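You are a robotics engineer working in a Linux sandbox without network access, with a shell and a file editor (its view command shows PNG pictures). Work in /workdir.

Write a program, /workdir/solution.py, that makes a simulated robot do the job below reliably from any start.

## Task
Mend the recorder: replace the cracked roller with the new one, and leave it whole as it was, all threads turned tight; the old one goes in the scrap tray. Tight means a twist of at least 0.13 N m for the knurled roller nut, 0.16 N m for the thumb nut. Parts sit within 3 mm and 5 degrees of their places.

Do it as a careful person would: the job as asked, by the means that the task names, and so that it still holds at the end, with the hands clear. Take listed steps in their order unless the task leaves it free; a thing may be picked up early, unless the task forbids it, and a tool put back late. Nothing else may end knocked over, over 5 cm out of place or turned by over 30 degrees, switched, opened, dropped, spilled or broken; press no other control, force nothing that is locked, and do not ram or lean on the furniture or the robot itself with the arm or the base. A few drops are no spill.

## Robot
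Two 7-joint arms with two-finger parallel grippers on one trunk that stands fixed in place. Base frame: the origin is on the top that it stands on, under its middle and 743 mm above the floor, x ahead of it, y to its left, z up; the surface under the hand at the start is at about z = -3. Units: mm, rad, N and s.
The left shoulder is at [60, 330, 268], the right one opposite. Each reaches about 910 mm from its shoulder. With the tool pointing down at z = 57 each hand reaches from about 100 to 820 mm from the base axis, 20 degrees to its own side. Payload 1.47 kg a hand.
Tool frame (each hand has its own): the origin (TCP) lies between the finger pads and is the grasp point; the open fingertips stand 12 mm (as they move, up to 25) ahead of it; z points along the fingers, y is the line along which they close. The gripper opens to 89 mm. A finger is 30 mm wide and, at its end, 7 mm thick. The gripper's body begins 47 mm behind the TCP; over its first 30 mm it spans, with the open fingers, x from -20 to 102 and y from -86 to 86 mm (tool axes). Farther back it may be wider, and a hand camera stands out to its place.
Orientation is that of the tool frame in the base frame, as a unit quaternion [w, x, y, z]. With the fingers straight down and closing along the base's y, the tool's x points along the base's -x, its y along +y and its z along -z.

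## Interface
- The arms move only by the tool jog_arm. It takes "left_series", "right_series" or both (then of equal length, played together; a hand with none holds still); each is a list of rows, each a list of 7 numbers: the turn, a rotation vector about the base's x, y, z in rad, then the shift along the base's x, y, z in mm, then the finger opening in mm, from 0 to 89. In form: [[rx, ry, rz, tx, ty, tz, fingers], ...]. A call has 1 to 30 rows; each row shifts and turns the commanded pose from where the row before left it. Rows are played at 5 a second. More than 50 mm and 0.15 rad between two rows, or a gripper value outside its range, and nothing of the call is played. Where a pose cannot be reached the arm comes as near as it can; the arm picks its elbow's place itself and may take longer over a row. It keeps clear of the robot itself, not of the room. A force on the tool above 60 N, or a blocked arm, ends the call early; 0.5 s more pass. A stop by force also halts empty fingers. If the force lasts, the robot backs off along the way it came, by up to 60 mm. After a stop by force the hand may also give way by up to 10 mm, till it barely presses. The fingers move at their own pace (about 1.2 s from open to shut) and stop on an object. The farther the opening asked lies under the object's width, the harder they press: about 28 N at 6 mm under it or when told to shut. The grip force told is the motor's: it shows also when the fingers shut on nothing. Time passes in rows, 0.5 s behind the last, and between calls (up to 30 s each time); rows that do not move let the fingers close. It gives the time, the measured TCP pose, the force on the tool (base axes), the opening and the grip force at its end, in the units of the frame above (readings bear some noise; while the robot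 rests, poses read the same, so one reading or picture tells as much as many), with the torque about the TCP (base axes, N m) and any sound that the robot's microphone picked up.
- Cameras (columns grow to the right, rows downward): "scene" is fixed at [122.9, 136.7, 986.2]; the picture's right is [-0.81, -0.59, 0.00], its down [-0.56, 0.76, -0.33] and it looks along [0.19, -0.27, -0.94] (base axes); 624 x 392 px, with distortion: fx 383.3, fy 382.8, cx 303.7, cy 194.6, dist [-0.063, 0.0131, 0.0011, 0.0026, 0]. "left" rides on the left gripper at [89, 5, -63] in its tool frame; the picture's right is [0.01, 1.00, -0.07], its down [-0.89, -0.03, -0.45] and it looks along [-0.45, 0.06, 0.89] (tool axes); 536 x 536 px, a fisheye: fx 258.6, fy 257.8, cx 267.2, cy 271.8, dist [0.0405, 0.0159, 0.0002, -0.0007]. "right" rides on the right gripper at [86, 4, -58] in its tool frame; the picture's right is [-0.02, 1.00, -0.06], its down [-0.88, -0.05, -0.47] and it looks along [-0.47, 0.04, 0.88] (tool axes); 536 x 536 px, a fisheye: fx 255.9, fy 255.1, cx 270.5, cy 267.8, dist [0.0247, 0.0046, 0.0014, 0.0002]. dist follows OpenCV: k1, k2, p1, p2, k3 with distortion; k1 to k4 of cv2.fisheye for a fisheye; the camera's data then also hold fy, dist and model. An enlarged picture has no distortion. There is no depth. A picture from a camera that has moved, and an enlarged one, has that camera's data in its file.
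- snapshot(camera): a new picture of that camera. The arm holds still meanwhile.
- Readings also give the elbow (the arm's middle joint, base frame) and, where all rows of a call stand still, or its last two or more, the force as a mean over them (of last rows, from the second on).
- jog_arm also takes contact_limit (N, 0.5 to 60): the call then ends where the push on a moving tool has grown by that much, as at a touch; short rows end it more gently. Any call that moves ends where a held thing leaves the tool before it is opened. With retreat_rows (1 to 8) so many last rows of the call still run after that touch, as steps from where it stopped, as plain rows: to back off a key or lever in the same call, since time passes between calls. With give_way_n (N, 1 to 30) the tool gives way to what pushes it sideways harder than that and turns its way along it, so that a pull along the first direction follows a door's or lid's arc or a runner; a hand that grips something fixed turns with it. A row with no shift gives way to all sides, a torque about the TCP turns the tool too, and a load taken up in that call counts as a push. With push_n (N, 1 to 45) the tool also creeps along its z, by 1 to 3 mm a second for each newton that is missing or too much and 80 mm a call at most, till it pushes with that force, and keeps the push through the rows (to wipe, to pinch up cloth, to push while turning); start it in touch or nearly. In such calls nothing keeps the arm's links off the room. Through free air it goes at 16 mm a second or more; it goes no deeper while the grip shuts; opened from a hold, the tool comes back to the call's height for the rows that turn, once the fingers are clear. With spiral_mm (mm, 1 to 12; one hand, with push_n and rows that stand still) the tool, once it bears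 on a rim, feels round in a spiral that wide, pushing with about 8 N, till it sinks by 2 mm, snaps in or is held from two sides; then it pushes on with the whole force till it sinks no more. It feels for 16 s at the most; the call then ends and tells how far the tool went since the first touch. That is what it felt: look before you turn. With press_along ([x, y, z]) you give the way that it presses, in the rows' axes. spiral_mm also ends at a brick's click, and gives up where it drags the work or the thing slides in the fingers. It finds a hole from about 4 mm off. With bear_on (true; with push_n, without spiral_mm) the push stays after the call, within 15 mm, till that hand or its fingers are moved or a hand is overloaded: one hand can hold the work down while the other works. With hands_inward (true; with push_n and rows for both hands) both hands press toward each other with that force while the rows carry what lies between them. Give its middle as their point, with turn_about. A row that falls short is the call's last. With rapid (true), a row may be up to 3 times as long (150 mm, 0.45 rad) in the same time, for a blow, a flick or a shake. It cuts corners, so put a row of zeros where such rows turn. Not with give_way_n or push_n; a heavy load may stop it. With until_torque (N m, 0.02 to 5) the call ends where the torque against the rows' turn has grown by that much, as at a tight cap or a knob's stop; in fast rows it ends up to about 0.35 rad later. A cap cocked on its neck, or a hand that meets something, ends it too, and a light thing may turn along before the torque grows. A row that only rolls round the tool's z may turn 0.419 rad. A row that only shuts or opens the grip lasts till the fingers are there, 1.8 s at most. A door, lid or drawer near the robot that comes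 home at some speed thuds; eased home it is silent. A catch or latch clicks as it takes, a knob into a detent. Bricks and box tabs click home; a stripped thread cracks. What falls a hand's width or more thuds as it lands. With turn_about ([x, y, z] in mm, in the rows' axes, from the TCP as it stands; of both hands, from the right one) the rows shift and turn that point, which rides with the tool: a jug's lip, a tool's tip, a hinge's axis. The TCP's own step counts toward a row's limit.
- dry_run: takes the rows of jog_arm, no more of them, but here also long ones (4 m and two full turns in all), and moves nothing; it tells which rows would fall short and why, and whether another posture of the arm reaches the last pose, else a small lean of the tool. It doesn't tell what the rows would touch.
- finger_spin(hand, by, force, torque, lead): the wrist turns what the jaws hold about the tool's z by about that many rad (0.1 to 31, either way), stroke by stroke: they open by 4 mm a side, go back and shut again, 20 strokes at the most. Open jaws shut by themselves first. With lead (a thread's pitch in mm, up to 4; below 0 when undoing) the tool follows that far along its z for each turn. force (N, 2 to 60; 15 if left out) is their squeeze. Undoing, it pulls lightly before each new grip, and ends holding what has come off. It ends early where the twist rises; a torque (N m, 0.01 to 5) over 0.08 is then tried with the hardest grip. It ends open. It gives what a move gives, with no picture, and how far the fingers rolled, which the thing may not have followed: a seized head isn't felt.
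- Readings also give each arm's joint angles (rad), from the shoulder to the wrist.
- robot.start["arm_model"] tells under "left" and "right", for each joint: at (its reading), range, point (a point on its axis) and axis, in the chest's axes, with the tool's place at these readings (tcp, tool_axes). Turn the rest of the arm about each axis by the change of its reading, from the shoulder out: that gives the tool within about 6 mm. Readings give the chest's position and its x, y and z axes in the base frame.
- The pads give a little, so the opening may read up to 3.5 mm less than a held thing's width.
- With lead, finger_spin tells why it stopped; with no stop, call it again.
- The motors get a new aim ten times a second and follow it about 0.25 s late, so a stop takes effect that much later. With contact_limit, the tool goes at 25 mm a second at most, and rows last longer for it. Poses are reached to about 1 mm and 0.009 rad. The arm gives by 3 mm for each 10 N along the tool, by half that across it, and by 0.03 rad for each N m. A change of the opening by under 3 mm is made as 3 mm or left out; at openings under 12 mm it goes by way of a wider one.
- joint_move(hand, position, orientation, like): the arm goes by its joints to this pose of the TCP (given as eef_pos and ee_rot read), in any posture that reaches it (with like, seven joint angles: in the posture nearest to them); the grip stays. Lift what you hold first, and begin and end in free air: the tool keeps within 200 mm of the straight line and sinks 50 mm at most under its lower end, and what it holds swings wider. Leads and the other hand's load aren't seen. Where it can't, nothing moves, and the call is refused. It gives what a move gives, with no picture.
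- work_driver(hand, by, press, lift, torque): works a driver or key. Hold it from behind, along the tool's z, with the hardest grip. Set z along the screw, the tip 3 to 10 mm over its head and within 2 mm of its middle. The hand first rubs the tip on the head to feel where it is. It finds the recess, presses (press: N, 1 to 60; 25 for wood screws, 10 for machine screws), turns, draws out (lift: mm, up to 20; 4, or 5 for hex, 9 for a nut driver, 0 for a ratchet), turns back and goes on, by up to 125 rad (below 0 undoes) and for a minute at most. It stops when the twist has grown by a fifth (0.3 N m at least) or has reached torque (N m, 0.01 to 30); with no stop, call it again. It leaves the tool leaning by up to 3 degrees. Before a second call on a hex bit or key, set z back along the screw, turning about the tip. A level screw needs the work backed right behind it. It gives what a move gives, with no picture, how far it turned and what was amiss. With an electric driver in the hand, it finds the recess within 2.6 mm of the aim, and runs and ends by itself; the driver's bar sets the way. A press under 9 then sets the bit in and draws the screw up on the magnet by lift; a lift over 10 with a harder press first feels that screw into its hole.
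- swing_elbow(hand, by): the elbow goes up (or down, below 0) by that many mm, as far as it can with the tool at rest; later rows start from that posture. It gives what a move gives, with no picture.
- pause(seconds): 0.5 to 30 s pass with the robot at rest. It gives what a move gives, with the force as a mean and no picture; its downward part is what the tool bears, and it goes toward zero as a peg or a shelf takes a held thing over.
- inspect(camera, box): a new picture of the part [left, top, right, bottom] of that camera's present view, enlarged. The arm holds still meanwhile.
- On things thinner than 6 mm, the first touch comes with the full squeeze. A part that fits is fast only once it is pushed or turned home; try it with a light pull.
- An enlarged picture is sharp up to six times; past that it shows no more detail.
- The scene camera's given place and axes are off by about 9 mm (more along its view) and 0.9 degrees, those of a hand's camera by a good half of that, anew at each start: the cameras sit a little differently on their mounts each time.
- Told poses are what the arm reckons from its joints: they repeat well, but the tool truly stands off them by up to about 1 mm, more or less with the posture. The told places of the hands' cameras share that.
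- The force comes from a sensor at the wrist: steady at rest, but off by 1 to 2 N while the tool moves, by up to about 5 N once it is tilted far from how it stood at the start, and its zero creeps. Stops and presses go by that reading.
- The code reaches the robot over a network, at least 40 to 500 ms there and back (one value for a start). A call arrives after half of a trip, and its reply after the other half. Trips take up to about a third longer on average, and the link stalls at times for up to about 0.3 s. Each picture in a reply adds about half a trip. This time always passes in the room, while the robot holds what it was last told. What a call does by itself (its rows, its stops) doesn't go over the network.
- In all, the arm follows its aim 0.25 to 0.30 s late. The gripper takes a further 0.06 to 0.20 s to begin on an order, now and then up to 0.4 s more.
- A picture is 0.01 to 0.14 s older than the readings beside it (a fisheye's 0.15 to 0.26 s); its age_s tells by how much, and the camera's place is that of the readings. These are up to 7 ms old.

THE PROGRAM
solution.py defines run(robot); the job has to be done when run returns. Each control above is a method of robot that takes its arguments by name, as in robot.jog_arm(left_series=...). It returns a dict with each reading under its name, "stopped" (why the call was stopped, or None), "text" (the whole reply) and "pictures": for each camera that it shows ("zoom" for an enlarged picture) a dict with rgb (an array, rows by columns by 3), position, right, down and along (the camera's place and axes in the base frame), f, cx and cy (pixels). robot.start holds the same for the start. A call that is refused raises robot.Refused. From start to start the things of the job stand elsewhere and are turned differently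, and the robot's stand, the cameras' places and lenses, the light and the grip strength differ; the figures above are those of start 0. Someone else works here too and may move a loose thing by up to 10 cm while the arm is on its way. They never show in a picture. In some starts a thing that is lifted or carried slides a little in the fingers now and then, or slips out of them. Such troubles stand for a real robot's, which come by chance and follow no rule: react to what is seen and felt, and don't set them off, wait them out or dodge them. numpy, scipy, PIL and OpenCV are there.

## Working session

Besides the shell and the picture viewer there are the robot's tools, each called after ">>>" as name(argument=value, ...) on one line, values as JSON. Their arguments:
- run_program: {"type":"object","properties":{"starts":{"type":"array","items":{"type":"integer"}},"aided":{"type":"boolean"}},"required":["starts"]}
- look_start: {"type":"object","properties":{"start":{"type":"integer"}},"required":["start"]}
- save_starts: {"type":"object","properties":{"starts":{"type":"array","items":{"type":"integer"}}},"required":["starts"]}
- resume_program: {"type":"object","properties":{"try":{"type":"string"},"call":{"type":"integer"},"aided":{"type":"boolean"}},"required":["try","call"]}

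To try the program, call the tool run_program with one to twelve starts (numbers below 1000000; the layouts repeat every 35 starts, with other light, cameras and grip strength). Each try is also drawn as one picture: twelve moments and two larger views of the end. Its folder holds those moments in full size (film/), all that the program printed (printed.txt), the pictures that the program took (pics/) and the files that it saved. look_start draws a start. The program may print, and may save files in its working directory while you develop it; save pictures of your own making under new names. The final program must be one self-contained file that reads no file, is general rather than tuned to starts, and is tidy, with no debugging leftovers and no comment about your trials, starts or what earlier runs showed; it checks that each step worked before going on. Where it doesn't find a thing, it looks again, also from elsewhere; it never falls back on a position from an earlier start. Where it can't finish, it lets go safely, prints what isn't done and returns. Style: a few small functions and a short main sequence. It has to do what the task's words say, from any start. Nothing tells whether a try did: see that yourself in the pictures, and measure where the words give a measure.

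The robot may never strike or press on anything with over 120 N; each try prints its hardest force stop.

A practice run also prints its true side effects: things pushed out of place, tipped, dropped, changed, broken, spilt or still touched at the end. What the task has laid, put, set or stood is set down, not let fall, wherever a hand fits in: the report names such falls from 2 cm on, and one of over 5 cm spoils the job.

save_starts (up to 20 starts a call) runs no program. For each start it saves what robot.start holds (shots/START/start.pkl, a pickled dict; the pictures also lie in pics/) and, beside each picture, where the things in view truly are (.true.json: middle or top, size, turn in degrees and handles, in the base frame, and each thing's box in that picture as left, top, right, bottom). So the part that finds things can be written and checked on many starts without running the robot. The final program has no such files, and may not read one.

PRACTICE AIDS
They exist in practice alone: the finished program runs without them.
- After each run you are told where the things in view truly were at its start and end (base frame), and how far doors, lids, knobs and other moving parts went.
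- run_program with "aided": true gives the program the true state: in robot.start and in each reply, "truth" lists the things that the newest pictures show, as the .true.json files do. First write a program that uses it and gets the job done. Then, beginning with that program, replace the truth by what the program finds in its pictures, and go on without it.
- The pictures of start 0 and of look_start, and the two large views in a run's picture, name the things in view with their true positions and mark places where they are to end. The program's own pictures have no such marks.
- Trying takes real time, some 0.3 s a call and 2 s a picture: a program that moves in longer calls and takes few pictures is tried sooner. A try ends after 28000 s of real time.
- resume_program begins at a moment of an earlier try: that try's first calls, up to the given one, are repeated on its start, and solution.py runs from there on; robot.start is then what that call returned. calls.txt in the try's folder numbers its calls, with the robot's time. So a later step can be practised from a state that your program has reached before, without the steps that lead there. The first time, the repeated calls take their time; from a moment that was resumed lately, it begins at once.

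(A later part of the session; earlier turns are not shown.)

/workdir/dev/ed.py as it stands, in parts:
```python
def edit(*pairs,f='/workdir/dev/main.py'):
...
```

```bash
cd /workdir && cat dev/main.py
```

```text
"""Replace a tape recorder's cracked pinch roller.

The left hand takes off the thumb nuts, the head cover, the roller nut and the washer and lays them on
the mat. The right hand puts the old roller in the scrap tray and fits the new one. The left hand then
puts everything back and turns the nuts tight. Parts are found by fitting their outlines to the hand
cameras' pictures; heights are found by touch. Units: mm, rad, N and N m.
"""
from collections import namedtuple
from itertools import product

import cv2
import numpy as np
from scipy import ndimage
from scipy.optimize import least_squares, minimize
from scipy.spatial.transform import Rotation

UP = np.array([0.0, 0.0, 1.0])
PLAN = 480       # cells along each side of a plan view
MATCH = 0.42     # least score of an outline that counts as found
SWEEP = 2.9      # the wrist is used up to this angle either way
PITCH = 1.0      # of all three threads
HOVER = 22       # gap under the fingertips for a close look


class Trouble(Exception):
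    """A step did not work."""


# ---------------------------------------------------------------- shapes

def arc(radius, depth=0.0, start=-180, end=180, step=10):
    angles = np.radians(np.arange(start, end + 1, step))
    return np.c_[radius * np.cos(angles), radius * np.sin(angles), np.full(len(angles), -depth)]


def mirrored(start, end, count):
    """A line and its images across the x and y axes."""
    return [np.linspace(start, end, count + 1) * [x, y, 1] for x in (1, -1) for y in (1, -1)]


def strokes(*curves):
    return np.concatenate([np.stack([curve[:-1], curve[1:]], 1) for curve in curves])


# Sizes hold for a recorder with its posts SPAN apart and are scaled to the one that is found.
# Outlines count from the middle of the top, and round ones have their x toward the camera.
# `spare` is how much of the part is left under the fingertips. Heights count from the mat.
Shape = namedtuple("Shape", "outline width length height spare")
THUMB_NUT = Shape(strokes(arc(9.58), arc(11.64, 2.06), arc(11.7, 4.2, -60, 60)), 23.3, 23.3, 13.1, 2.5)
ROLLER_NUT = Shape(strokes(arc(7.6), arc(9.65, 2.05)), 19.2, 19.2, 11.1, 2.5)
WASHER = Shape(strokes(arc(13.6, 0.55, 90, 270), arc(13.6, 4.55, -90, 90), arc(4.1, step=20)), 27.3, 27.3, 5.0, 1.2)
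ROLLER = Shape(strokes(arc(16.18, 0.6, 90, 270), arc(16.1, 17.2, -80, 80), arc(6.83, 0.4)), 32.3, 32.3, 17.2, 4.0)
COVER = Shape(strokes(*mirrored([27.1, 0, 0], [27.1, 86, 0], 7), *mirrored([0, 86.3, 0], [27, 86.3, 0], 7),
                      *mirrored([13.1, 0, 0], [13.1, 52, 0], 3)), 54.5, 173.0, 27.0, 8.0)
PIN = strokes(arc(1.97, step=20), arc(3.05, 1.5, 60, 300, 20), *mirrored([0, 3, -1.5], [0, 3, -6.5], 3))
SPAN, SPINDLE_Y = 145.0, -30.1
NUT_TOP, STUD_TOP, COVER_TOP, SPINDLE_TOP, REEL_TOP, DECK_TOP = 129.0, 124.0, 115.9, 100.7, 82.0, 67.0


def unit(vector):
    return vector / np.linalg.norm(vector)


def bearing(vector):
    return np.arctan2(vector[1], vector[0])


def apart(a, b):
    return np.linalg.norm(a[:2] - b[:2])


def wrapped(angle):
    return (angle + np.pi) % (2 * np.pi) - np.pi


def placed(points, pose):
    """Points carried to a pose, which is x, y, z, yaw and the tilts about x and y."""
    return points @ Rotation.from_euler("zxy", pose[3:]).as_matrix().T + pose[:3]


def on_level(eye, points, level):
    """Where the rays from an eye through points meet a level."""
    rays = points - eye
    return eye + rays * (level - eye[2]) / rays[..., 2:]


def rim(pose, half_x, half_y):
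    """Points all round a level rectangle."""
    corners = np.array([[1, 1, 0], [1, -1, 0], [-1, -1, 0], [-1, 1, 0]]) * [half_x, half_y, 0]
    return placed(np.linspace(corners, np.roll(corners, 1, 0), 60).reshape(-1, 3), pose)


def within(edge, point):
    """How far a point lies inside a rim; below 0 if outside."""
    return cv2.pointPolygonTest(cv2.convexHull(np.float32(edge[:, :2])), point[:2].tolist(), True)


# ---------------------------------------------------------------- seeing

class Plan:
    """A picture redrawn as seen from above, true to scale on the level of `centre`."""

    def __init__(self, picture, eye, axes, centre, half):
        self.eye, self.centre, self.step = eye, np.array(centre), 2 * half / PLAN
        self.blur = max(0.8, 0.18 / self.step)
        rays = (self.point(np.dstack(np.indices((PLAN, PLAN)))) - eye) @ axes.T
        pixels = rays[..., :2] / np.maximum(rays[..., 2:], 1) * picture["f"] + [picture["cx"], picture["cy"]]
        self.rgb = cv2.remap(np.float32(picture["rgb"]), np.float32(pixels - 0.5), None, cv2.INTER_LINEAR,
                             borderMode=cv2.BORDER_REPLICATE)

    def point(self, cells):
        return self.centre + (np.asarray(cells) - PLAN / 2) * self.step @ np.eye(3)[:2]

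    def edges(self, blur):
        """Edges as complex numbers: twice their direction, and their strength against their surroundings."""
        along_x, along_y = np.gradient(cv2.GaussianBlur(np.sqrt(self.rgb + 8), (0, 0), blur), axis=(0, 1))
        slope = (along_x + 1j * along_y) * blur
        energy = (np.abs(slope) ** 2).sum(-1) + 1e-9
        around = 3 * cv2.GaussianBlur(energy, (0, 0), 2.5 * blur) + 0.08 ** 2
        return np.complex64(-(slope ** 2).sum(-1) / np.sqrt(energy * around))

    def trace(self, outline, pose):
        """The cells on which an outline's strokes fall, and their directions in the form of edges()."""
        ends = on_level(self.eye, placed(outline, pose), self.centre[2]) - self.centre
        return ends.mean(1)[:, :2] / self.step + PLAN / 2, np.exp(2j * np.angle((ends[:, 1] - ends[:, 0]) @ [1, 1j, 0]))

    def scan(self, outline, reach, yaws, lifts):
        """The likeliest poses of an outline within `reach` of the centre, best first."""
        field, span, found = self.edges(2 * self.blur), int(reach / self.step), []
        for yaw, level in product(yaws, self.centre[2] + np.array(lifts)):
            cells, directions = self.trace(outline, np.r_[on_level(self.eye, self.centre, level), yaw, 0, 0])
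            stencil = np.zeros_like(field)
            np.add.at(stencil, tuple(np.clip(cells.round().astype(int), 0, PLAN - 1).T), directions)
            pair = [np.dstack([f.real, f.imag]) for f in (field, stencil[span:-span, span:-span])]
            scores = cv2.matchTemplate(*pair, cv2.TM_CCORR) / len(cells)
            for i, j in np.argwhere((scores == cv2.dilate(scores, np.ones((25, 25)))) & (scores > MATCH / 2)):
                top = on_level(self.eye, self.point(np.r_[i, j] - span + PLAN / 2), level)
                found.append((scores[i, j], np.r_[top, yaw, 0, 0]))
        return [pose for score, pose in sorted(found, key=lambda item: -item[0])]

    def refine(self, outline, pose, freedom):
        """An outline's best pose near a guess, and its score. `freedom` tells if its yaw and tilts may change."""
        ways = np.diag(np.r_[1, 1, 0, np.array(freedom) / outline.max()])
        ways[2, :3] = (pose[:3] - self.eye) / outline.max()
        ways = ways[ways.any(1)]

        def misfit(change):
            cells, directions = self.trace(outline, pose + change @ ways)
            return -(ndimage.map_coordinates(field, cells.T, order=1) / directions).real.mean()

        for blur in (2 * self.blur, self.blur):
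            field, simplex = self.edges(blur), np.eye(len(ways) + 1, len(ways), -1) * blur * self.step
            best = minimize(misfit, simplex[0], method="Nelder-Mead",
                            options={"initial_simplex": simplex, "xatol": 0.005, "fatol": 0.001})
            pose = pose + best.x @ ways
        return pose, -best.fun


def scout(hand, outline, near, reach, yaws=None, lifts=(0,)):
    """Take a plan round a point and scan it, at those yaws (none for round things) and heights over the point."""
    yaws = [bearing(hand.eye - near)] if yaws is None else yaws
    highest = on_level(hand.eye, near, near[2] + max(lifts))
    points = on_level(hand.eye, np.vstack([placed(outline[:, 0], np.r_[highest, yaw, 0, 0]) for yaw in yaws]), near[2])
    plan = hand.look(near, np.vstack([points + [x, y, 0] for x, y in product((-reach - 1, reach + 1), repeat=2)]))
    return plan, plan.scan(outline, reach, yaws, lifts)


def spot(hand, outline, near, reach, yaws=None, lifts=(0,), tilted=False):
    """The pose of an outline near a point, or None if it isn't seen there."""
    plan, guesses = scout(hand, outline, near, reach, yaws, lifts)
    pose, score = plan.refine(outline, guesses[0], (yaws is not None, tilted, tilted)) if guesses else (None, 0)
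    return pose if score >= MATCH else None


# ---------------------------------------------------------------- moving

def fingertips(opening):
    """How far the fingertips stand ahead of the TCP."""
    return np.sqrt(55 ** 2 - (opening / 2 - 9) ** 2) - 30


class Hand:
    """One arm with its fingers pointing down. It steers `point`, which rides at `offset` in the tool's axes."""

    def __init__(self, robot, side):
        self.robot, self.side, self.sign = robot, side, 1 if side == "left" else -1
        self.offset, self.jaws, self.load = np.zeros(3), 89, None
        self.recorder, self.parts, self.tray = None, [], np.empty((0, 3))
        self.read(robot.start)
        self.aim, self.aim_tool = self.tcp, self.tool
        self.shoulder = np.array(robot.start["arm_model"][side]["point"][0])
        self.lens = robot.start["pictures"][side]
        self.mount = self.tool.inv().apply(self.lens["position"] - self.tcp)
        self.axes = self.tool.inv().apply([self.lens[axis] for axis in ("right", "down", "along")])
        self.camera_shift, self.camera_turn = np.zeros(3), np.zeros(3)

    def read(self, reply):
        names = ("eef_pos", "ee_rot", "opening", "moment", "joint angles")
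        self.tcp, quaternion, self.opening, moment, joints = (np.array(reply[f"{self.side}_{n}"]) for n in names)
        self.tool = Rotation.from_quat(np.roll(quaternion, -1))
        self.wrist, self.twist = self.sign * joints[6], moment[2]

    @property
    def point(self):
        return self.tcp + self.tool.apply(self.offset)

    @property
    def eye(self):
        return self.tcp + self.tool.apply(self.mount + self.camera_shift)

    @property
    def yaw(self):
        return bearing(self.aim_tool.apply([-1, 0, 0]))

    def jog(self, rows, **options):
        """Play rows of turns and shifts, keeping track of the commanded pose; true if they were stopped early."""
        for batch in np.array_split(np.c_[rows, np.full(len(rows), self.jaws)], (len(rows) + 29) // 30):
            reply = self.robot.jog_arm(**{f"{self.side}_series": batch.tolist()}, **options)
            self.read(reply)
            for row in batch:
                self.aim, self.aim_tool = self.aim + row[3:6], Rotation.from_rotvec(row[:3]) * self.aim_tool
            if reply["stopped"] and "contact_limit" in options:
                self.aim[2] = self.tcp[2]
            elif reply["stopped"] or "out of reach" in reply["text"]:
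                self.aim, self.aim_tool = self.tcp, self.tool
            if self.load and self.opening < self.load.width - 5:
                part, self.load = self.load, None
                part.pose[:2], part.lost = self.point[:2], True
                raise Trouble(f"the {part.name} slipped out of the fingers")
            if reply["stopped"]:
                return True
        return False

    def grip(self, opening):
        self.jaws = opening
        self.jog(np.zeros((1, 6)))

    def steer(self, point, turn=0.0, step=45, rate=0.4, **options):
        """Go straight to a point while turning about it; true if stopped early."""
        start = self.aim + self.aim_tool.apply(self.offset)
        way = np.linalg.norm(point - start) + abs(turn) * np.linalg.norm(self.offset[:2])
        count = int(min(max(way / step, abs(turn) / 0.14), max(way / 1.5, abs(turn) / rate))) + 1
        yaws = np.c_[np.linspace(self.yaw, self.yaw + turn, count + 1)[1:]]
        tools = Rotation.concatenate([self.aim_tool, Rotation.from_euler("z", yaws) * Rotation.from_quat([0, 1, 0, 0])])
        path = np.linspace(start, point, count + 1) - tools.apply(self.offset)
        return self.jog(np.c_[(tools[1:] * tools[:-1].inv()).as_rotvec(), np.diff(path, axis=0)], **options)

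    def move(self, point, turn=0.0, **options):
        """Steer through free air. The next move makes good part of the error that is left."""
        stopped = self.steer(point, turn, **options)
        self.aim = (self.aim + self.tcp) / 2
        self.aim_tool = Rotation.concatenate([self.aim_tool, self.tool]).mean([3, 1])
        if stopped or np.linalg.norm(point - self.point) > 6:
            raise Trouble(f"the {self.side} hand did not get to {np.round(point)}")

    def settle(self, point):
        """Come down gently and exactly on a point."""
        self.move(point + UP * 3, step=5, contact_limit=4)
        for attempt in range(4):
            self.move(point, step=5, contact_limit=4)
            if apart(point, self.point) < 0.4 and abs(point - self.point)[2] < 0.6:
                break

    def feel(self, rise, step, limit=3):
        """Go straight up or down; true if something held the hand back."""
        count = int(abs(rise) / step) + 1
        return self.jog([np.r_[0, 0, 0, UP * rise / count]] * count, contact_limit=limit)

    def touch(self, level, beyond=6):
        """Go down to a touch; tells how far above `level` it came."""
        if self.point[2] < level + 8 or not self.feel(level + 4 - self.point[2], 4, 4):
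            self.feel(level - beyond - self.point[2], 1.5)
        return self.point[2] - level

    def turn_for(self, point, yaw):
        """The turn that gives the hand that yaw at that place, and the wrist's angle there."""
        unturned = self.wrist + bearing(self.tcp - self.shoulder) - bearing(point - self.shoulder)
        wrist = wrapped(unturned + yaw - self.yaw)
        return wrist - unturned, wrist

    def travel(self, point, yaw):
        """Go up, across and down; for more than a short step, up till the recorder is cleared."""
        level = point[2]
        if self.recorder and (apart(point, self.point) > 8 or abs(self.turn_for(point, yaw)[0]) > 0.2):
            level = max(level, self.recorder.at(0, 0, NUT_TOP)[2] + 45)
        if self.point[2] < level - 3:
            self.move(np.r_[self.point[:2], level])
        self.move(np.r_[point[:2], level], self.turn_for(point, yaw)[0])
        if point[2] < level:
            self.move(point)

    def withdraw(self):
        self.travel(np.array([360, 400 * self.sign, 330]), self.sign * np.pi / 2)

    def look(self, centre, points):
        """A plan round `centre`, made from an enlarged picture that takes in those points."""
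        rays = self.tool.inv().apply(points - self.eye) @ self.axes.T
        sideways = np.linalg.norm(rays[:, :2], axis=1, keepdims=True)
        pixels = rays[:, :2] / sideways * np.arctan2(sideways, rays[:, 2:]) * self.lens["f"]
        pixels = np.clip(pixels + [self.lens["cx"], self.lens["cy"]], 8, len(self.lens["rgb"]) - 8)
< truncated lines 302-340 >
...eturn apart(self.pose, self.seat) < 8

    def yaws(self, yaw, degrees):
        return None if self.round else yaw + np.radians(np.arange(-degrees, degrees + 1, 1.5))


def survey(hand):
    """Find the recorder by its head cover."""
    for x, y in ((290, 60), (290, -60), (290, 180), (400, 60)):
        near = np.array([x, y, COVER_TOP + 8])
        hand.travel(near + [60, 0, 215], 0)
        seen = spot(hand, COVER.outline, near, 110, np.radians(np.arange(-30, 31, 1.5)), range(-48, 43, 6))
        if seen is not None:
            top = on_level(hand.eye, seen[:3], near[2])
            return Recorder(top, seen[3], (hand.eye[2] - top[2]) / (hand.eye[2] - seen[2]))
    raise Trouble("the recorder was not found")


def camera_error(sightings, nuts):
    """The camera's shift and turn on its mount, and the nuts' places, that make the sighted rays meet."""
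    def unpack(x):
        return x[:3], x[3:6] / 500, np.c_[x[6:].reshape(2, 2), nuts[:, 2]]

    def misses(x):
        shift, turn, tops = unpack(x)
        return np.concatenate([x[:6] / 50] + [
            np.cross(tops[i] - eye - tool.apply(shift), Rotation.from_rotvec(tool.apply(turn)).apply(ray))
            for i, eye, tool, ray in sightings])

    return unpack(least_squares(misses, np.r_[np.zeros(6), nuts[:, :2].ravel()], loss="soft_l1", f_scale=0.15).x)


def calibrate(hand, rough):
    """Sight the thumb nuts from several sides and touch one: that fixes the hand's camera and the recorder."""
    nuts, sightings = np.array([rough.at(0, y, NUT_TOP) for y in (-SPAN / 2, SPAN / 2)]), []
    for over, quarter in ((1, 0), (1, 1), (1, 2), (0, 2), (0, 1), (0, 0)):
        hand.travel(nuts[over] + UP * 85, rough.yaw + hand.sign * quarter * np.pi / 2)
        for i, nut in enumerate(nuts):
            seen = spot(hand, THUMB_NUT.outline * rough.scale, nut, 30, lifts=range(-32, 29, 4))
            if seen is not None:
                sightings.append((i, hand.eye, hand.tool, unit(seen[:3] - hand.eye)))
    if len(sightings) < 8:
        raise Trouble("the thumb nuts were not seen clearly")
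    shift, turn, nuts = camera_error(sightings, nuts)
    hand.jaws = 0
    hand.move(nuts[0] + UP * (fingertips(0) + 30), step=5)
    lift = UP * (hand.touch(nuts[0, 2] + fingertips(0) + 15, 40) + 15)
    hand.camera_shift, hand.camera_turn = shift - lift, turn
    scale = apart(*nuts) / SPAN
    hand.recorder = Recorder(nuts.mean(0) + lift - UP * THUMB_NUT.height * scale,
                             bearing(nuts[1] - nuts[0]) - np.pi / 2, scale)
    hand.withdraw()


def overlook(hand, point, attempt):
    """Put the camera high over a point, at another place for each attempt."""
    hand.travel(np.r_[point[0] + (0, -50, 40)[attempt], point[1] + 60 * hand.sign, 250], hand.sign * np.pi / 2)


def find_tray(hand):
    """The middle of the scrap tray's floor. The tray is the large red patch beside the recorder."""
    middle = hand.tray.mean(0) if len(hand.tray) else hand.recorder.at(130, -290, 22)
    for attempt in (0, 0, 1, 2):
        overlook(hand, middle, attempt)
        plan = hand.look(middle, rim(np.r_[middle, 0, 0, 0], 170, 170))
        red, green, _ = np.moveaxis(plan.rgb, -1, 0)
        labels, _ = ndimage.label(ndimage.binary_closing(red > 2.4 * green + 15, iterations=3))
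        patch = np.argwhere(labels == 1 + np.bincount(labels.ravel(), minlength=2)[1:].argmax())
        if len(patch) * plan.step ** 2 > 1500:
            centre, size, angle = cv2.minAreaRect(np.float32(plan.point(patch)[:, :2]))
            middle, last = np.r_[centre, middle[2]], middle
            if apart(middle, last) < 50 and 55 < min(size) <= max(size) < 135:
                hand.tray = rim(np.r_[middle, np.radians(angle), 0, 0], size[0] / 2 - 2, size[1] / 2 - 2)
                return middle - UP * 18
    raise Trouble("the scrap tray was not found")


def roomy_yaw(part, pose):
    """The hand's yaw that leaves the most room round the gripper when it holds a part at that pose."""
    hand, half, square = part.hand, part.open / 2, pose[3] - np.pi / 2
    others = [rim(p.pose, p.width / 2, p.length / 2) for p in hand.parts if not (p is part or p.lost or p.on_pin())]
    leaflet = np.linspace(hand.recorder.at(235, -40, 250), hand.recorder.at(235, -480, 250), 80)
    things = np.vstack([hand.recorder.case, hand.tray, leaflet, *others]) - pose[:3] + UP * (part.height - part.spare)
    # From each height over the fingertips on, the gripper spans that far back, forth and to either side.
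    tiers = ((-2, -15, 15, half + 9), (10, -15, 15, half + 13), (25, -17, 17, half + 20),
             (44, -20, 20, half + 35), (66, -22, 115, 86))

    def merit(yaw):
        x, y, z = Rotation.from_euler("z", np.pi - yaw).apply(things).T
        room = min(np.maximum(np.maximum(back - x, x - forth), abs(y) - side)[z > height].min(initial=10)
                   for height, back, forth, side in tiers)
        return room - abs(wrapped(yaw - square)) - 99 * (abs(hand.turn_for(pose[:3], yaw)[1]) > SWEEP)

    step = 10 if part.round and apart(pose, part.seat) > 8 else 180
    return max(square + np.radians(np.arange(0, 360, step)), key=merit)


def hover(part, pose):
    part.hand.travel(pose[:3] + UP * (HOVER + max(part.height - part.spare, 10)), roomy_yaw(part, pose))


def look_closely(part, pose):
    """Hover over a place and, if the part is there, note exactly where."""
    hover(part, pose)
    seen = spot(part.hand, part.outline, pose[:3], 10, part.yaws(pose[3], 6), (-4, 0, 4, 8))
    part.lost = seen is None
    if not part.lost:
        level = pose[2] if abs(seen[2] - pose[2]) < 2.5 else seen[2]
        part.pose = np.r_[on_level(part.hand.eye, seen[:3], level), (part.seat if part.round else seen)[3:]]
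    return not part.lost


def search(part, attempt):
    """Places on the mat or on the recorder, round where the part was last, at which it seems to lie."""
    hand, recorder = part.hand, part.hand.recorder
    near = np.r_[part.pose[:2], part.rest[2]]
    overlook(hand, near, attempt)
    lifts = np.array([-10, 0, DECK_TOP, REEL_TOP, COVER_TOP][:5 if part.round else 2]) * recorder.scale
    taken, guesses = [p.pose for p in hand.parts if not (p is part or p.lost)], []
    for guess in scout(hand, part.outline, near, 130, part.yaws(0, 90), lifts)[1]:
        supported = (within(recorder.case, guess) > 0) == (guess[2] > near[2] + 20)
        if supported and all(apart(guess, other) > 10 for other in taken + guesses):
            guesses.append(guess)
    seen = [spot(hand, part.outline, g[:3], 5, part.yaws(g[3], 3), (-8, 0, 8)) for g in guesses[:4]]
    return [pose for pose in seen if pose is not None]


def locate(part):
    """Find a part: where it was last, or else anywhere round that place. Ends hovering over it."""
    part.hand.offset, part.hand.jaws = part.offset, part.open
    if (part.on_pin() or not part.lost) and look_closely(part, part.seat if part.on_pin() else part.pose):
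        return
    if not any(look_closely(part, pose) for attempt in range(3) for pose in search(part, attempt)):
        raise Trouble(f"the {part.name} was not found")


def find_seat(part):
    """Measure where the pins that take a part stand now."""
    hand = part.hand
    hand.offset, hand.jaws = part.offset, part.open
    for pin in part.pins:
        for yaw in (-np.pi / 2, 0, np.pi):
            hand.travel(pin + UP * (HOVER + part.height + 5), hand.recorder.yaw + yaw)
            seen = spot(hand, PIN * hand.recorder.scale, pin, 7)
            if seen is not None:
                pin[:] = on_level(hand.eye, seen[:3], pin[2])
                break
        else:
            raise Trouble(f"the pin for the {part.name} was not found")
    part.seat[:2] = np.mean(part.pins, 0)[:2]
    if not part.round:
        part.seat[3] = bearing(part.pins[1] - part.pins[0]) - np.pi / 2


def check_hold(part):
    """See how the part sits in the fingers, and steer by the middle of its top from here on."""
    hand = part.hand
    seen = spot(hand, part.outline, hand.point, 14, part.yaws(hand.yaw + np.pi / 2, 0), range(-12, 9, 2), True)
    if seen is None or np.hypot(*seen[4:]) > np.radians(4 if part.round else 2):
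        raise Trouble(f"the {part.name} sits askew in the fingers")
    hand.offset = hand.tool.inv().apply(seen[:3] - hand.tcp)


# ---------------------------------------------------------------- handling

def grasp(part):
    part.hand.grip(0)
    if not -4.5 < part.hand.opening - part.width < 2.5:
        release(part)
        raise Trouble(f"the fingers missed the {part.name}")


def release(part):
    part.hand.load, part.hand.offset = None, part.offset
    if part.hand.jaws != part.open:
        part.hand.grip(part.open)


def stroke(nut, turn, **options):
    """Turn a gripped nut and follow its thread; true if stopped early."""
    nut.pose[2] += PITCH * turn / (2 * np.pi)
    return nut.hand.steer(nut.pose[:3], turn, **options)


def regrip(nut, wrist):
    """Let go of a nut, swing the wrist to that angle and grip again; tells the twist read with open fingers."""
    release(nut)
    nut.hand.move(nut.pose[:3], wrist - nut.hand.wrist)
    idle = nut.hand.twist
    grasp(nut)
    return idle


def unscrew(nut):
    """Undo a nut till a light pull lifts it."""
    for count in range(16):
        regrip(nut, -SWEEP)
        stroke(nut, SWEEP - nut.hand.wrist)
        if nut.pose[2] > nut.seat[2] + 3.5 and not nut.hand.feel(6, 1.2):
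            return
    release(nut)
    raise Trouble(f"the {nut.name} does not come off")


def screw_down(nut):
    """Start a nut that rests on its pin, and run it down till it meets its seat."""
    hand = nut.hand
    hand.offset = hand.offset - UP * 1.5
    hand.steer(nut.pose[:3])
    stroke(nut, -SWEEP - hand.wrist)
    if not hand.feel(6, 1.2):
        raise Trouble(f"the {nut.name}'s thread did not take")
    for count in range(16):
        nut.pose[2] = max(nut.pose[2], nut.seat[2] + PITCH / 2)
        regrip(nut, SWEEP)
        if stroke(nut, -SWEEP - hand.wrist, rate=0.4 if nut.pose[2] > nut.seat[2] + 3 else 0.2, until_torque=0.06):
            return
    raise Trouble(f"the {nut.name} does not meet its seat")


def tighten(nut):
    """Turn a seated nut on in small steps till it holds well over the twist asked."""
    hand, most = nut.hand, 0
    idle = regrip(nut, SWEEP)
    for count in range(24):
        stroke(nut, -0.05)
        most = max(most, hand.twist - idle)
        if most >= 1.45 * nut.twist:
            break
    release(nut)
    if most < nut.twist:
        raise Trouble(f"the {nut.name} took only {most:.2f} N m")
    print(f"The {nut.name} is tight at {most:.2f} N m.")


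def pick_up(part):
    """Take a part from wherever it is, and lift it off its pin if it is on one."""
    hand = part.hand
    if not hand.load:
        locate(part)
        if not part.on_pin():
            hand.move(part.pose[:3] + UP * (part.height + 8))
            error = hand.touch(part.pose[2] - part.spare + fingertips(part.open) - fingertips(part.width))
            if error > 3.5:
                raise Trouble(f"the fingers cannot get down beside the {part.name}")
            hand.move(part.pose[:3] + UP * error)
        else:
            hand.settle(part.pose[:3])
        unscrew(part) if part.twist and part.on_pin() else grasp(part)
        hand.load = part
    clear = part.pins[0][2] + part.height + 5 - hand.point[2]
    if apart(hand.point, part.seat) < 10 and clear > 2 and hand.feel(clear, 3, 8):
        release(part)
        raise Trouble(f"the {part.name} sticks on its pin")


def set_down(part, pose):
    """Lower the held part till it stands, let go, and see that it stays."""
    hover(part, pose)
    if part.hand.touch(pose[2], 15) > 3 + part.height / 2:
        raise Trouble(f"something lies where the {part.name} should go")
    part.pose = pose.copy()
    release(part)
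    locate(part)


def take_off(part):
    pick_up(part)
    set_down(part, part.rest)


def scrap(roller):
    hand = roller.hand
    floor = find_tray(hand)
    pick_up(roller)
    set_down(roller, np.r_[floor + UP * roller.height, roller.seat[3:]])
    find_tray(hand)
    if within(hand.tray, roller.pose) < roller.width / 3:
        raise Trouble(f"the {roller.name} is not in the tray")


def put_on(part):
    hand = part.hand
    if hand.load or part.on_pin():
        take_off(part)
    find_seat(part)
    pick_up(part)
    entry = np.r_[part.seat[:2], part.pins[0][2] + part.height]
    hand.travel(entry + UP * HOVER, roomy_yaw(part, part.seat))
    if part.twist:
        hand.move(entry + UP * HOVER, SWEEP - hand.wrist)
    check_hold(part)
    hand.settle(entry + UP * 3)
    if part.twist:
        if abs(hand.touch(entry[2])) > 4:
            raise Trouble(f"the {part.name} missed its pin")
        part.pose = np.r_[entry[:2], hand.point[2], part.seat[3:]]
        screw_down(part)
        tighten(part)
    else:
        hand.feel(part.seat[2] - 4 - hand.point[2], 2, 4)
        if hand.point[2] > part.seat[2] + 3:
            hand.jog(np.zeros((5, 6)), push_n=6, spiral_mm=4)
        if hand.point[2] > part.seat[2] + 3.5:
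            raise Trouble(f"the {part.name} does not go home")
    release(part)
    part.pose = part.seat.copy()
    if not look_closely(part, part.seat) or np.linalg.norm((part.pose - part.seat)[:3]) > 2.4:
        raise Trouble(f"the {part.name} does not sit right")


def persist(step, part):
    """Do a step, starting it afresh a few times if it goes wrong."""
    for attempt in range(4):
        try:
            return step(part)
        except (Trouble, part.hand.robot.Refused) as trouble:
            print(f"Trying again: {trouble}.")
    step(part)


def mend(left, right):
    right.withdraw()
    calibrate(left, survey(left))
    calibrate(right, left.recorder)
    kept = [Part("right thumb nut", left, THUMB_NUT, [-SPAN / 2], NUT_TOP, (160, 215), 0.16),
            Part("left thumb nut", left, THUMB_NUT, [SPAN / 2], NUT_TOP, (160, 255), 0.16),
            Part("head cover", left, COVER, [-SPAN / 2, SPAN / 2], COVER_TOP, (85, 277)),
            Part("roller nut", left, ROLLER_NUT, [SPINDLE_Y], 105.3, (160, 295), 0.13),
            Part("washer", left, WASHER, [SPINDLE_Y], 94.2, (160, 335))]
    old = Part("cracked roller", right, ROLLER, [SPINDLE_Y], 89.2, (20, -230))
    new = Part("new roller", right, ROLLER, [SPINDLE_Y], 89.2, (80, -240))
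    new.pose, new.lost = new.rest.copy(), True
    for part in kept:
        persist(take_off, part)
    left.withdraw()
    persist(scrap, old)
    persist(put_on, new)
    right.withdraw()
    for part in reversed(kept):
        persist(put_on, part)


def run(robot):
    hands = Hand(robot, "left"), Hand(robot, "right")
    try:
        mend(*hands)
        print("The recorder is mended.")
    except (Trouble, robot.Refused) as trouble:
        print(f"The recorder is not mended: {trouble}.")
    for hand in hands:
        hand.withdraw()
```

```bash
cd /workdir && cat dev/debug.py dev/ed.py dev/lg.sh; ls runs | tail -20; ls dev
```

```text
# ======== practice harness ========
import pickle, sys, traceback, time
np.set_printoptions(precision=2, suppress=True, linewidth=250)
_LOG = open('log.txt', 'w'); _S = dict(n=0, pic=0, truth=[], t=0); _META = []
def _log(*a): print(*a, file=_LOG, flush=True)
def _where():
    f = sys._getframe(2); out = []
    while f:
        n = f.f_code.co_name
        if n in ('mend', 'run'): break
        if not n.startswith(('_', '<')) and n not in ('jog', 'persist'): out.append(n)
        f = f.f_back
    return '>'.join(out[::-1])
class _Robot:
    def __init__(s, r): s._r = r; s.start = r.start; s.Refused = r.Refused; s.seen = set(); s._truth(r.start)
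    def _truth(s, r):
        _S['truth'] = r.get('truth') or _S['truth']
        for t in r.get('truth') or []:
            if 'foot_top_z' in t and 'yaw' in t and any(w in t['name'] for w in ('roller', 'nut', 'cover', 'washer', 'tray', 'recorder')):
                line = f"      TRUE {t['name']} {t['centre']} yaw {t['yaw']} tilt {t['tilt']} {t['foot_top_z']}"
                if line not in s.seen: s.seen.add(line); _log(line)
    def __getattr__(s, name):
        def _call(**k):
            r = getattr(s._r, name)(**k); _S['n'] += 1; _S['t'] = r.get('t', _S['t'])
            if name == 'inspect': _log(_S['n'], _where(), k['box'], r['pictures']['zoom']['rgb'].shape[:2]); s._truth(r); return r
            d = 'left' if 'left_series' in k or k.get('hand') == 'left' else 'right'; g = lambda n: r[f'{d}_{n}']
            z = Rotation.from_quat(np.roll(g('ee_rot'), -1)).apply([0, 0, 1])
            extra = [l[:110] for l in r['text'].split('\n') if l and not l.startswith(('t:', 'left_', 'right_', 'chest', 'right joints', 'left joints'))]
            _log(_S['n'], r['t'], d[0], _where(), g('eef_pos'), 'tl', (z[:2] * 1000).round().astype(int), 'j7', g('joint angles')[6], 'op', g('opening'), 'F', g('wrist_force'), 'Mz', g('moment')[2], *extra)
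            return r
        return _call
_refine = Plan.refine
def _ref(self, outline, pose, freedom):
    out, score = _refine(self, outline, pose, freedom); _S['pic'] += 1
    _log('   fit', _S['pic'], out[:3], 'd', out[:3] - self.centre, 'ang', np.degrees(out[3:]).round(1), 'score %.2f' % score)
    im = np.clip(255 * (self.rgb / 255) ** .7, 0, 255).astype(np.uint8).copy()
    for c in self.trace(outline, out)[0]: cv2.circle(im, (int(np.clip(c[1], -1e4, 1e4) * 16), int(np.clip(c[0], -1e4, 1e4) * 16)), 20, (0, 255, 0), -1, cv2.LINE_AA, 4)
    cv2.putText(im, f"{_S['pic']} {score:.2f}", (4, 26), 0, .9, (0, 255, 255), 2); cv2.imwrite(f"fit_{_S['pic']:03d}.jpg", im[..., ::-1])
    _META.append(dict(call=_S['n'], pic=_S['pic'], where=_where(), part=_S.get('part'), eye=self.eye, axes=self._axes, centre=self.centre, half=self.step * PLAN / 2, pose=out, score=score, freedom=freedom, k=_S.get('k'), truth=_S['truth']))
    return out, score
Plan.refine = _ref
_init = Plan.__init__
def _ini(self, picture, eye, axes, centre, half): _init(self, picture, eye, axes, centre, half); self._axes = axes
Plan.__init__ = _ini
_persist = persist
def persist(step, part, *a):
    _S['part'] = getattr(part, 'name', ''); _log('=====', step.__name__, _S['part'], 'call', _S['n'], 't', _S['t'], 'seat', getattr(part, 'seat', '')); return _persist(step, part, *a)
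_calibrate = calibrate
def calibrate(hand, *a):
    _calibrate(hand, *a); _S['k'] = hand.recorder.scale
    _log('CAL', hand.side, hand.camera_shift, np.degrees(hand.camera_turn), hand.recorder.pose, 'k %.4f' % hand.recorder.scale)
_tinit = Trouble.__init__
def _ti(self, m): _tinit(self, m); _log('TROUBLE', m)
Trouble.__init__ = _ti
_run = run
def run(robot):
    t0 = time.time()
    try: _run(_Robot(robot))
    except BaseException: _log(traceback.format_exc()); raise
    finally: pickle.dump(_META, open('meta.pkl', 'wb')); print('calls', _S['n'], 't', _S['t'], 'real %.0f' % (time.time() - t0))
def edit(*pairs,f='/workdir/dev/main.py'):
    s=open(f).read()
    for a,b in zip(pairs[::2],pairs[1::2]):
        assert s.count(a)==1,(s.count(a),a)
        s=s.replace(a,b)
    open(f,'w').write(s)
    open('/workdir/solution.py','w').write(open('/workdir/dev/main.py').read()+open('/workdir/dev/debug.py').read())
    compile(s,f,'exec')
#!/bin/bash
# lg.sh run from-pattern to-pattern
awk "/$2/,/$3/" /workdir/runs/$1/log.txt | sed -E 's/(take_off|put_on|pick_up|scrap|locate|look_closely|hover|travel)>//g; s/stopped in row ([0-9]+) \((left|right) hand\): (.{22}).*/STOP\1 \3/; s/, /,/g; s/ +/ /g; s/>(move|grip) / /' | cut -c1-170
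013_start13
013_start15
013_start2
013_start26
013_start3
013_start32
013_start4
013_start5
013_start6
013_start8
014_start0
014_start3
014_start8
015_start0
016_start0
016_start3
016_start8
017_start0
017_start3
017_start8
cal13.pkl
coarse.py
data.py
debug.py
ed.py
fake.py
lg.sh
lib0.py
m.png
m0.png
m1.png
main.py
main_v1.py
mont.py
see.py
summ.py
t_cal.py
t_cal2.py
vis.py
```

```bash
cd /workdir && sed -n 296,345p dev/main.py; cd dev && python3 -c "
from ed import edit; edit()"
```

```text
        """A plan round `centre`, made from an enlarged picture that takes in those points."""
        rays = self.tool.inv().apply(points - self.eye) @ self.axes.T
        sideways = np.linalg.norm(rays[:, :2], axis=1, keepdims=True)
        pixels = rays[:, :2] / sideways * np.arctan2(sideways, rays[:, 2:]) * self.lens["f"]
        pixels = np.clip(pixels + [self.lens["cx"], self.lens["cy"]], 8, len(self.lens["rgb"]) - 8)
        box = np.r_[pixels.min(0) - 8, pixels.max(0) + 8].astype(int).tolist()
        picture = self.robot.inspect(camera=self.side, box=box)["pictures"]["zoom"]
        axes = Rotation.from_rotvec(self.tool.apply(self.camera_turn)).apply(
            [picture[axis] for axis in ("right", "down", "along")])
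        eye = picture["position"] + self.tool.apply(self.camera_shift)
        return Plan(picture, eye, axes, centre, abs(points - centre).max())


# ---------------------------------------------------------------- the recorder and its parts

class Recorder:
    """The recorder's frame: on the mat under the cover's middle, x to the rear, y to the left."""

    def __init__(self, cover_top, yaw, scale):
        self.yaw, self.scale = yaw, scale
        self.pose = np.r_[cover_top - UP * COVER_TOP * scale, yaw, 0, 0]
        self.case = rim(np.r_[self.at(52, 0, REEL_TOP), yaw, 0, 0], 136 * scale, 162 * scale)

    def at(self, x, y, z):
        return placed(np.array([x, y, z]) * self.scale, self.pose)


class Part:
    """A part, the hand that works it, the y of its pins, its top's height on them, and where it is laid aside."""

    def __init__(self, name, hand, shape, pins, top, rest, twist=0.0):
        recorder = hand.recorder
        self.name, self.hand, self.twist, self.round = name, hand, twist, shape.width == shape.length
        self.outline, self.width, self.length, self.height, self.spare = (size * recorder.scale for size in shape)
        self.pins = [recorder.at(0, y, SPINDLE_TOP if y == SPINDLE_Y else STUD_TOP) for y in pins]
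        self.seat = np.r_[recorder.at(0, np.mean(pins), top), recorder.yaw, 0, 0]
        self.rest = np.r_[recorder.at(*rest, shape.height), recorder.yaw, 0, 0]
        self.pose, self.lost = self.seat.copy(), False
        self.open = self.width + (9 if self.round else 14)
        self.offset = np.array([0, 0, fingertips(self.width) + self.spare - self.height])
        hand.parts.append(self)

    def on_pin(self):
        return apart(self.pose, self.seat) < 8

    def yaws(self, yaw, degrees):
        return None if self.round else yaw + np.radians(np.arange(-degrees, degrees + 1, 1.5))


def survey(hand):
```

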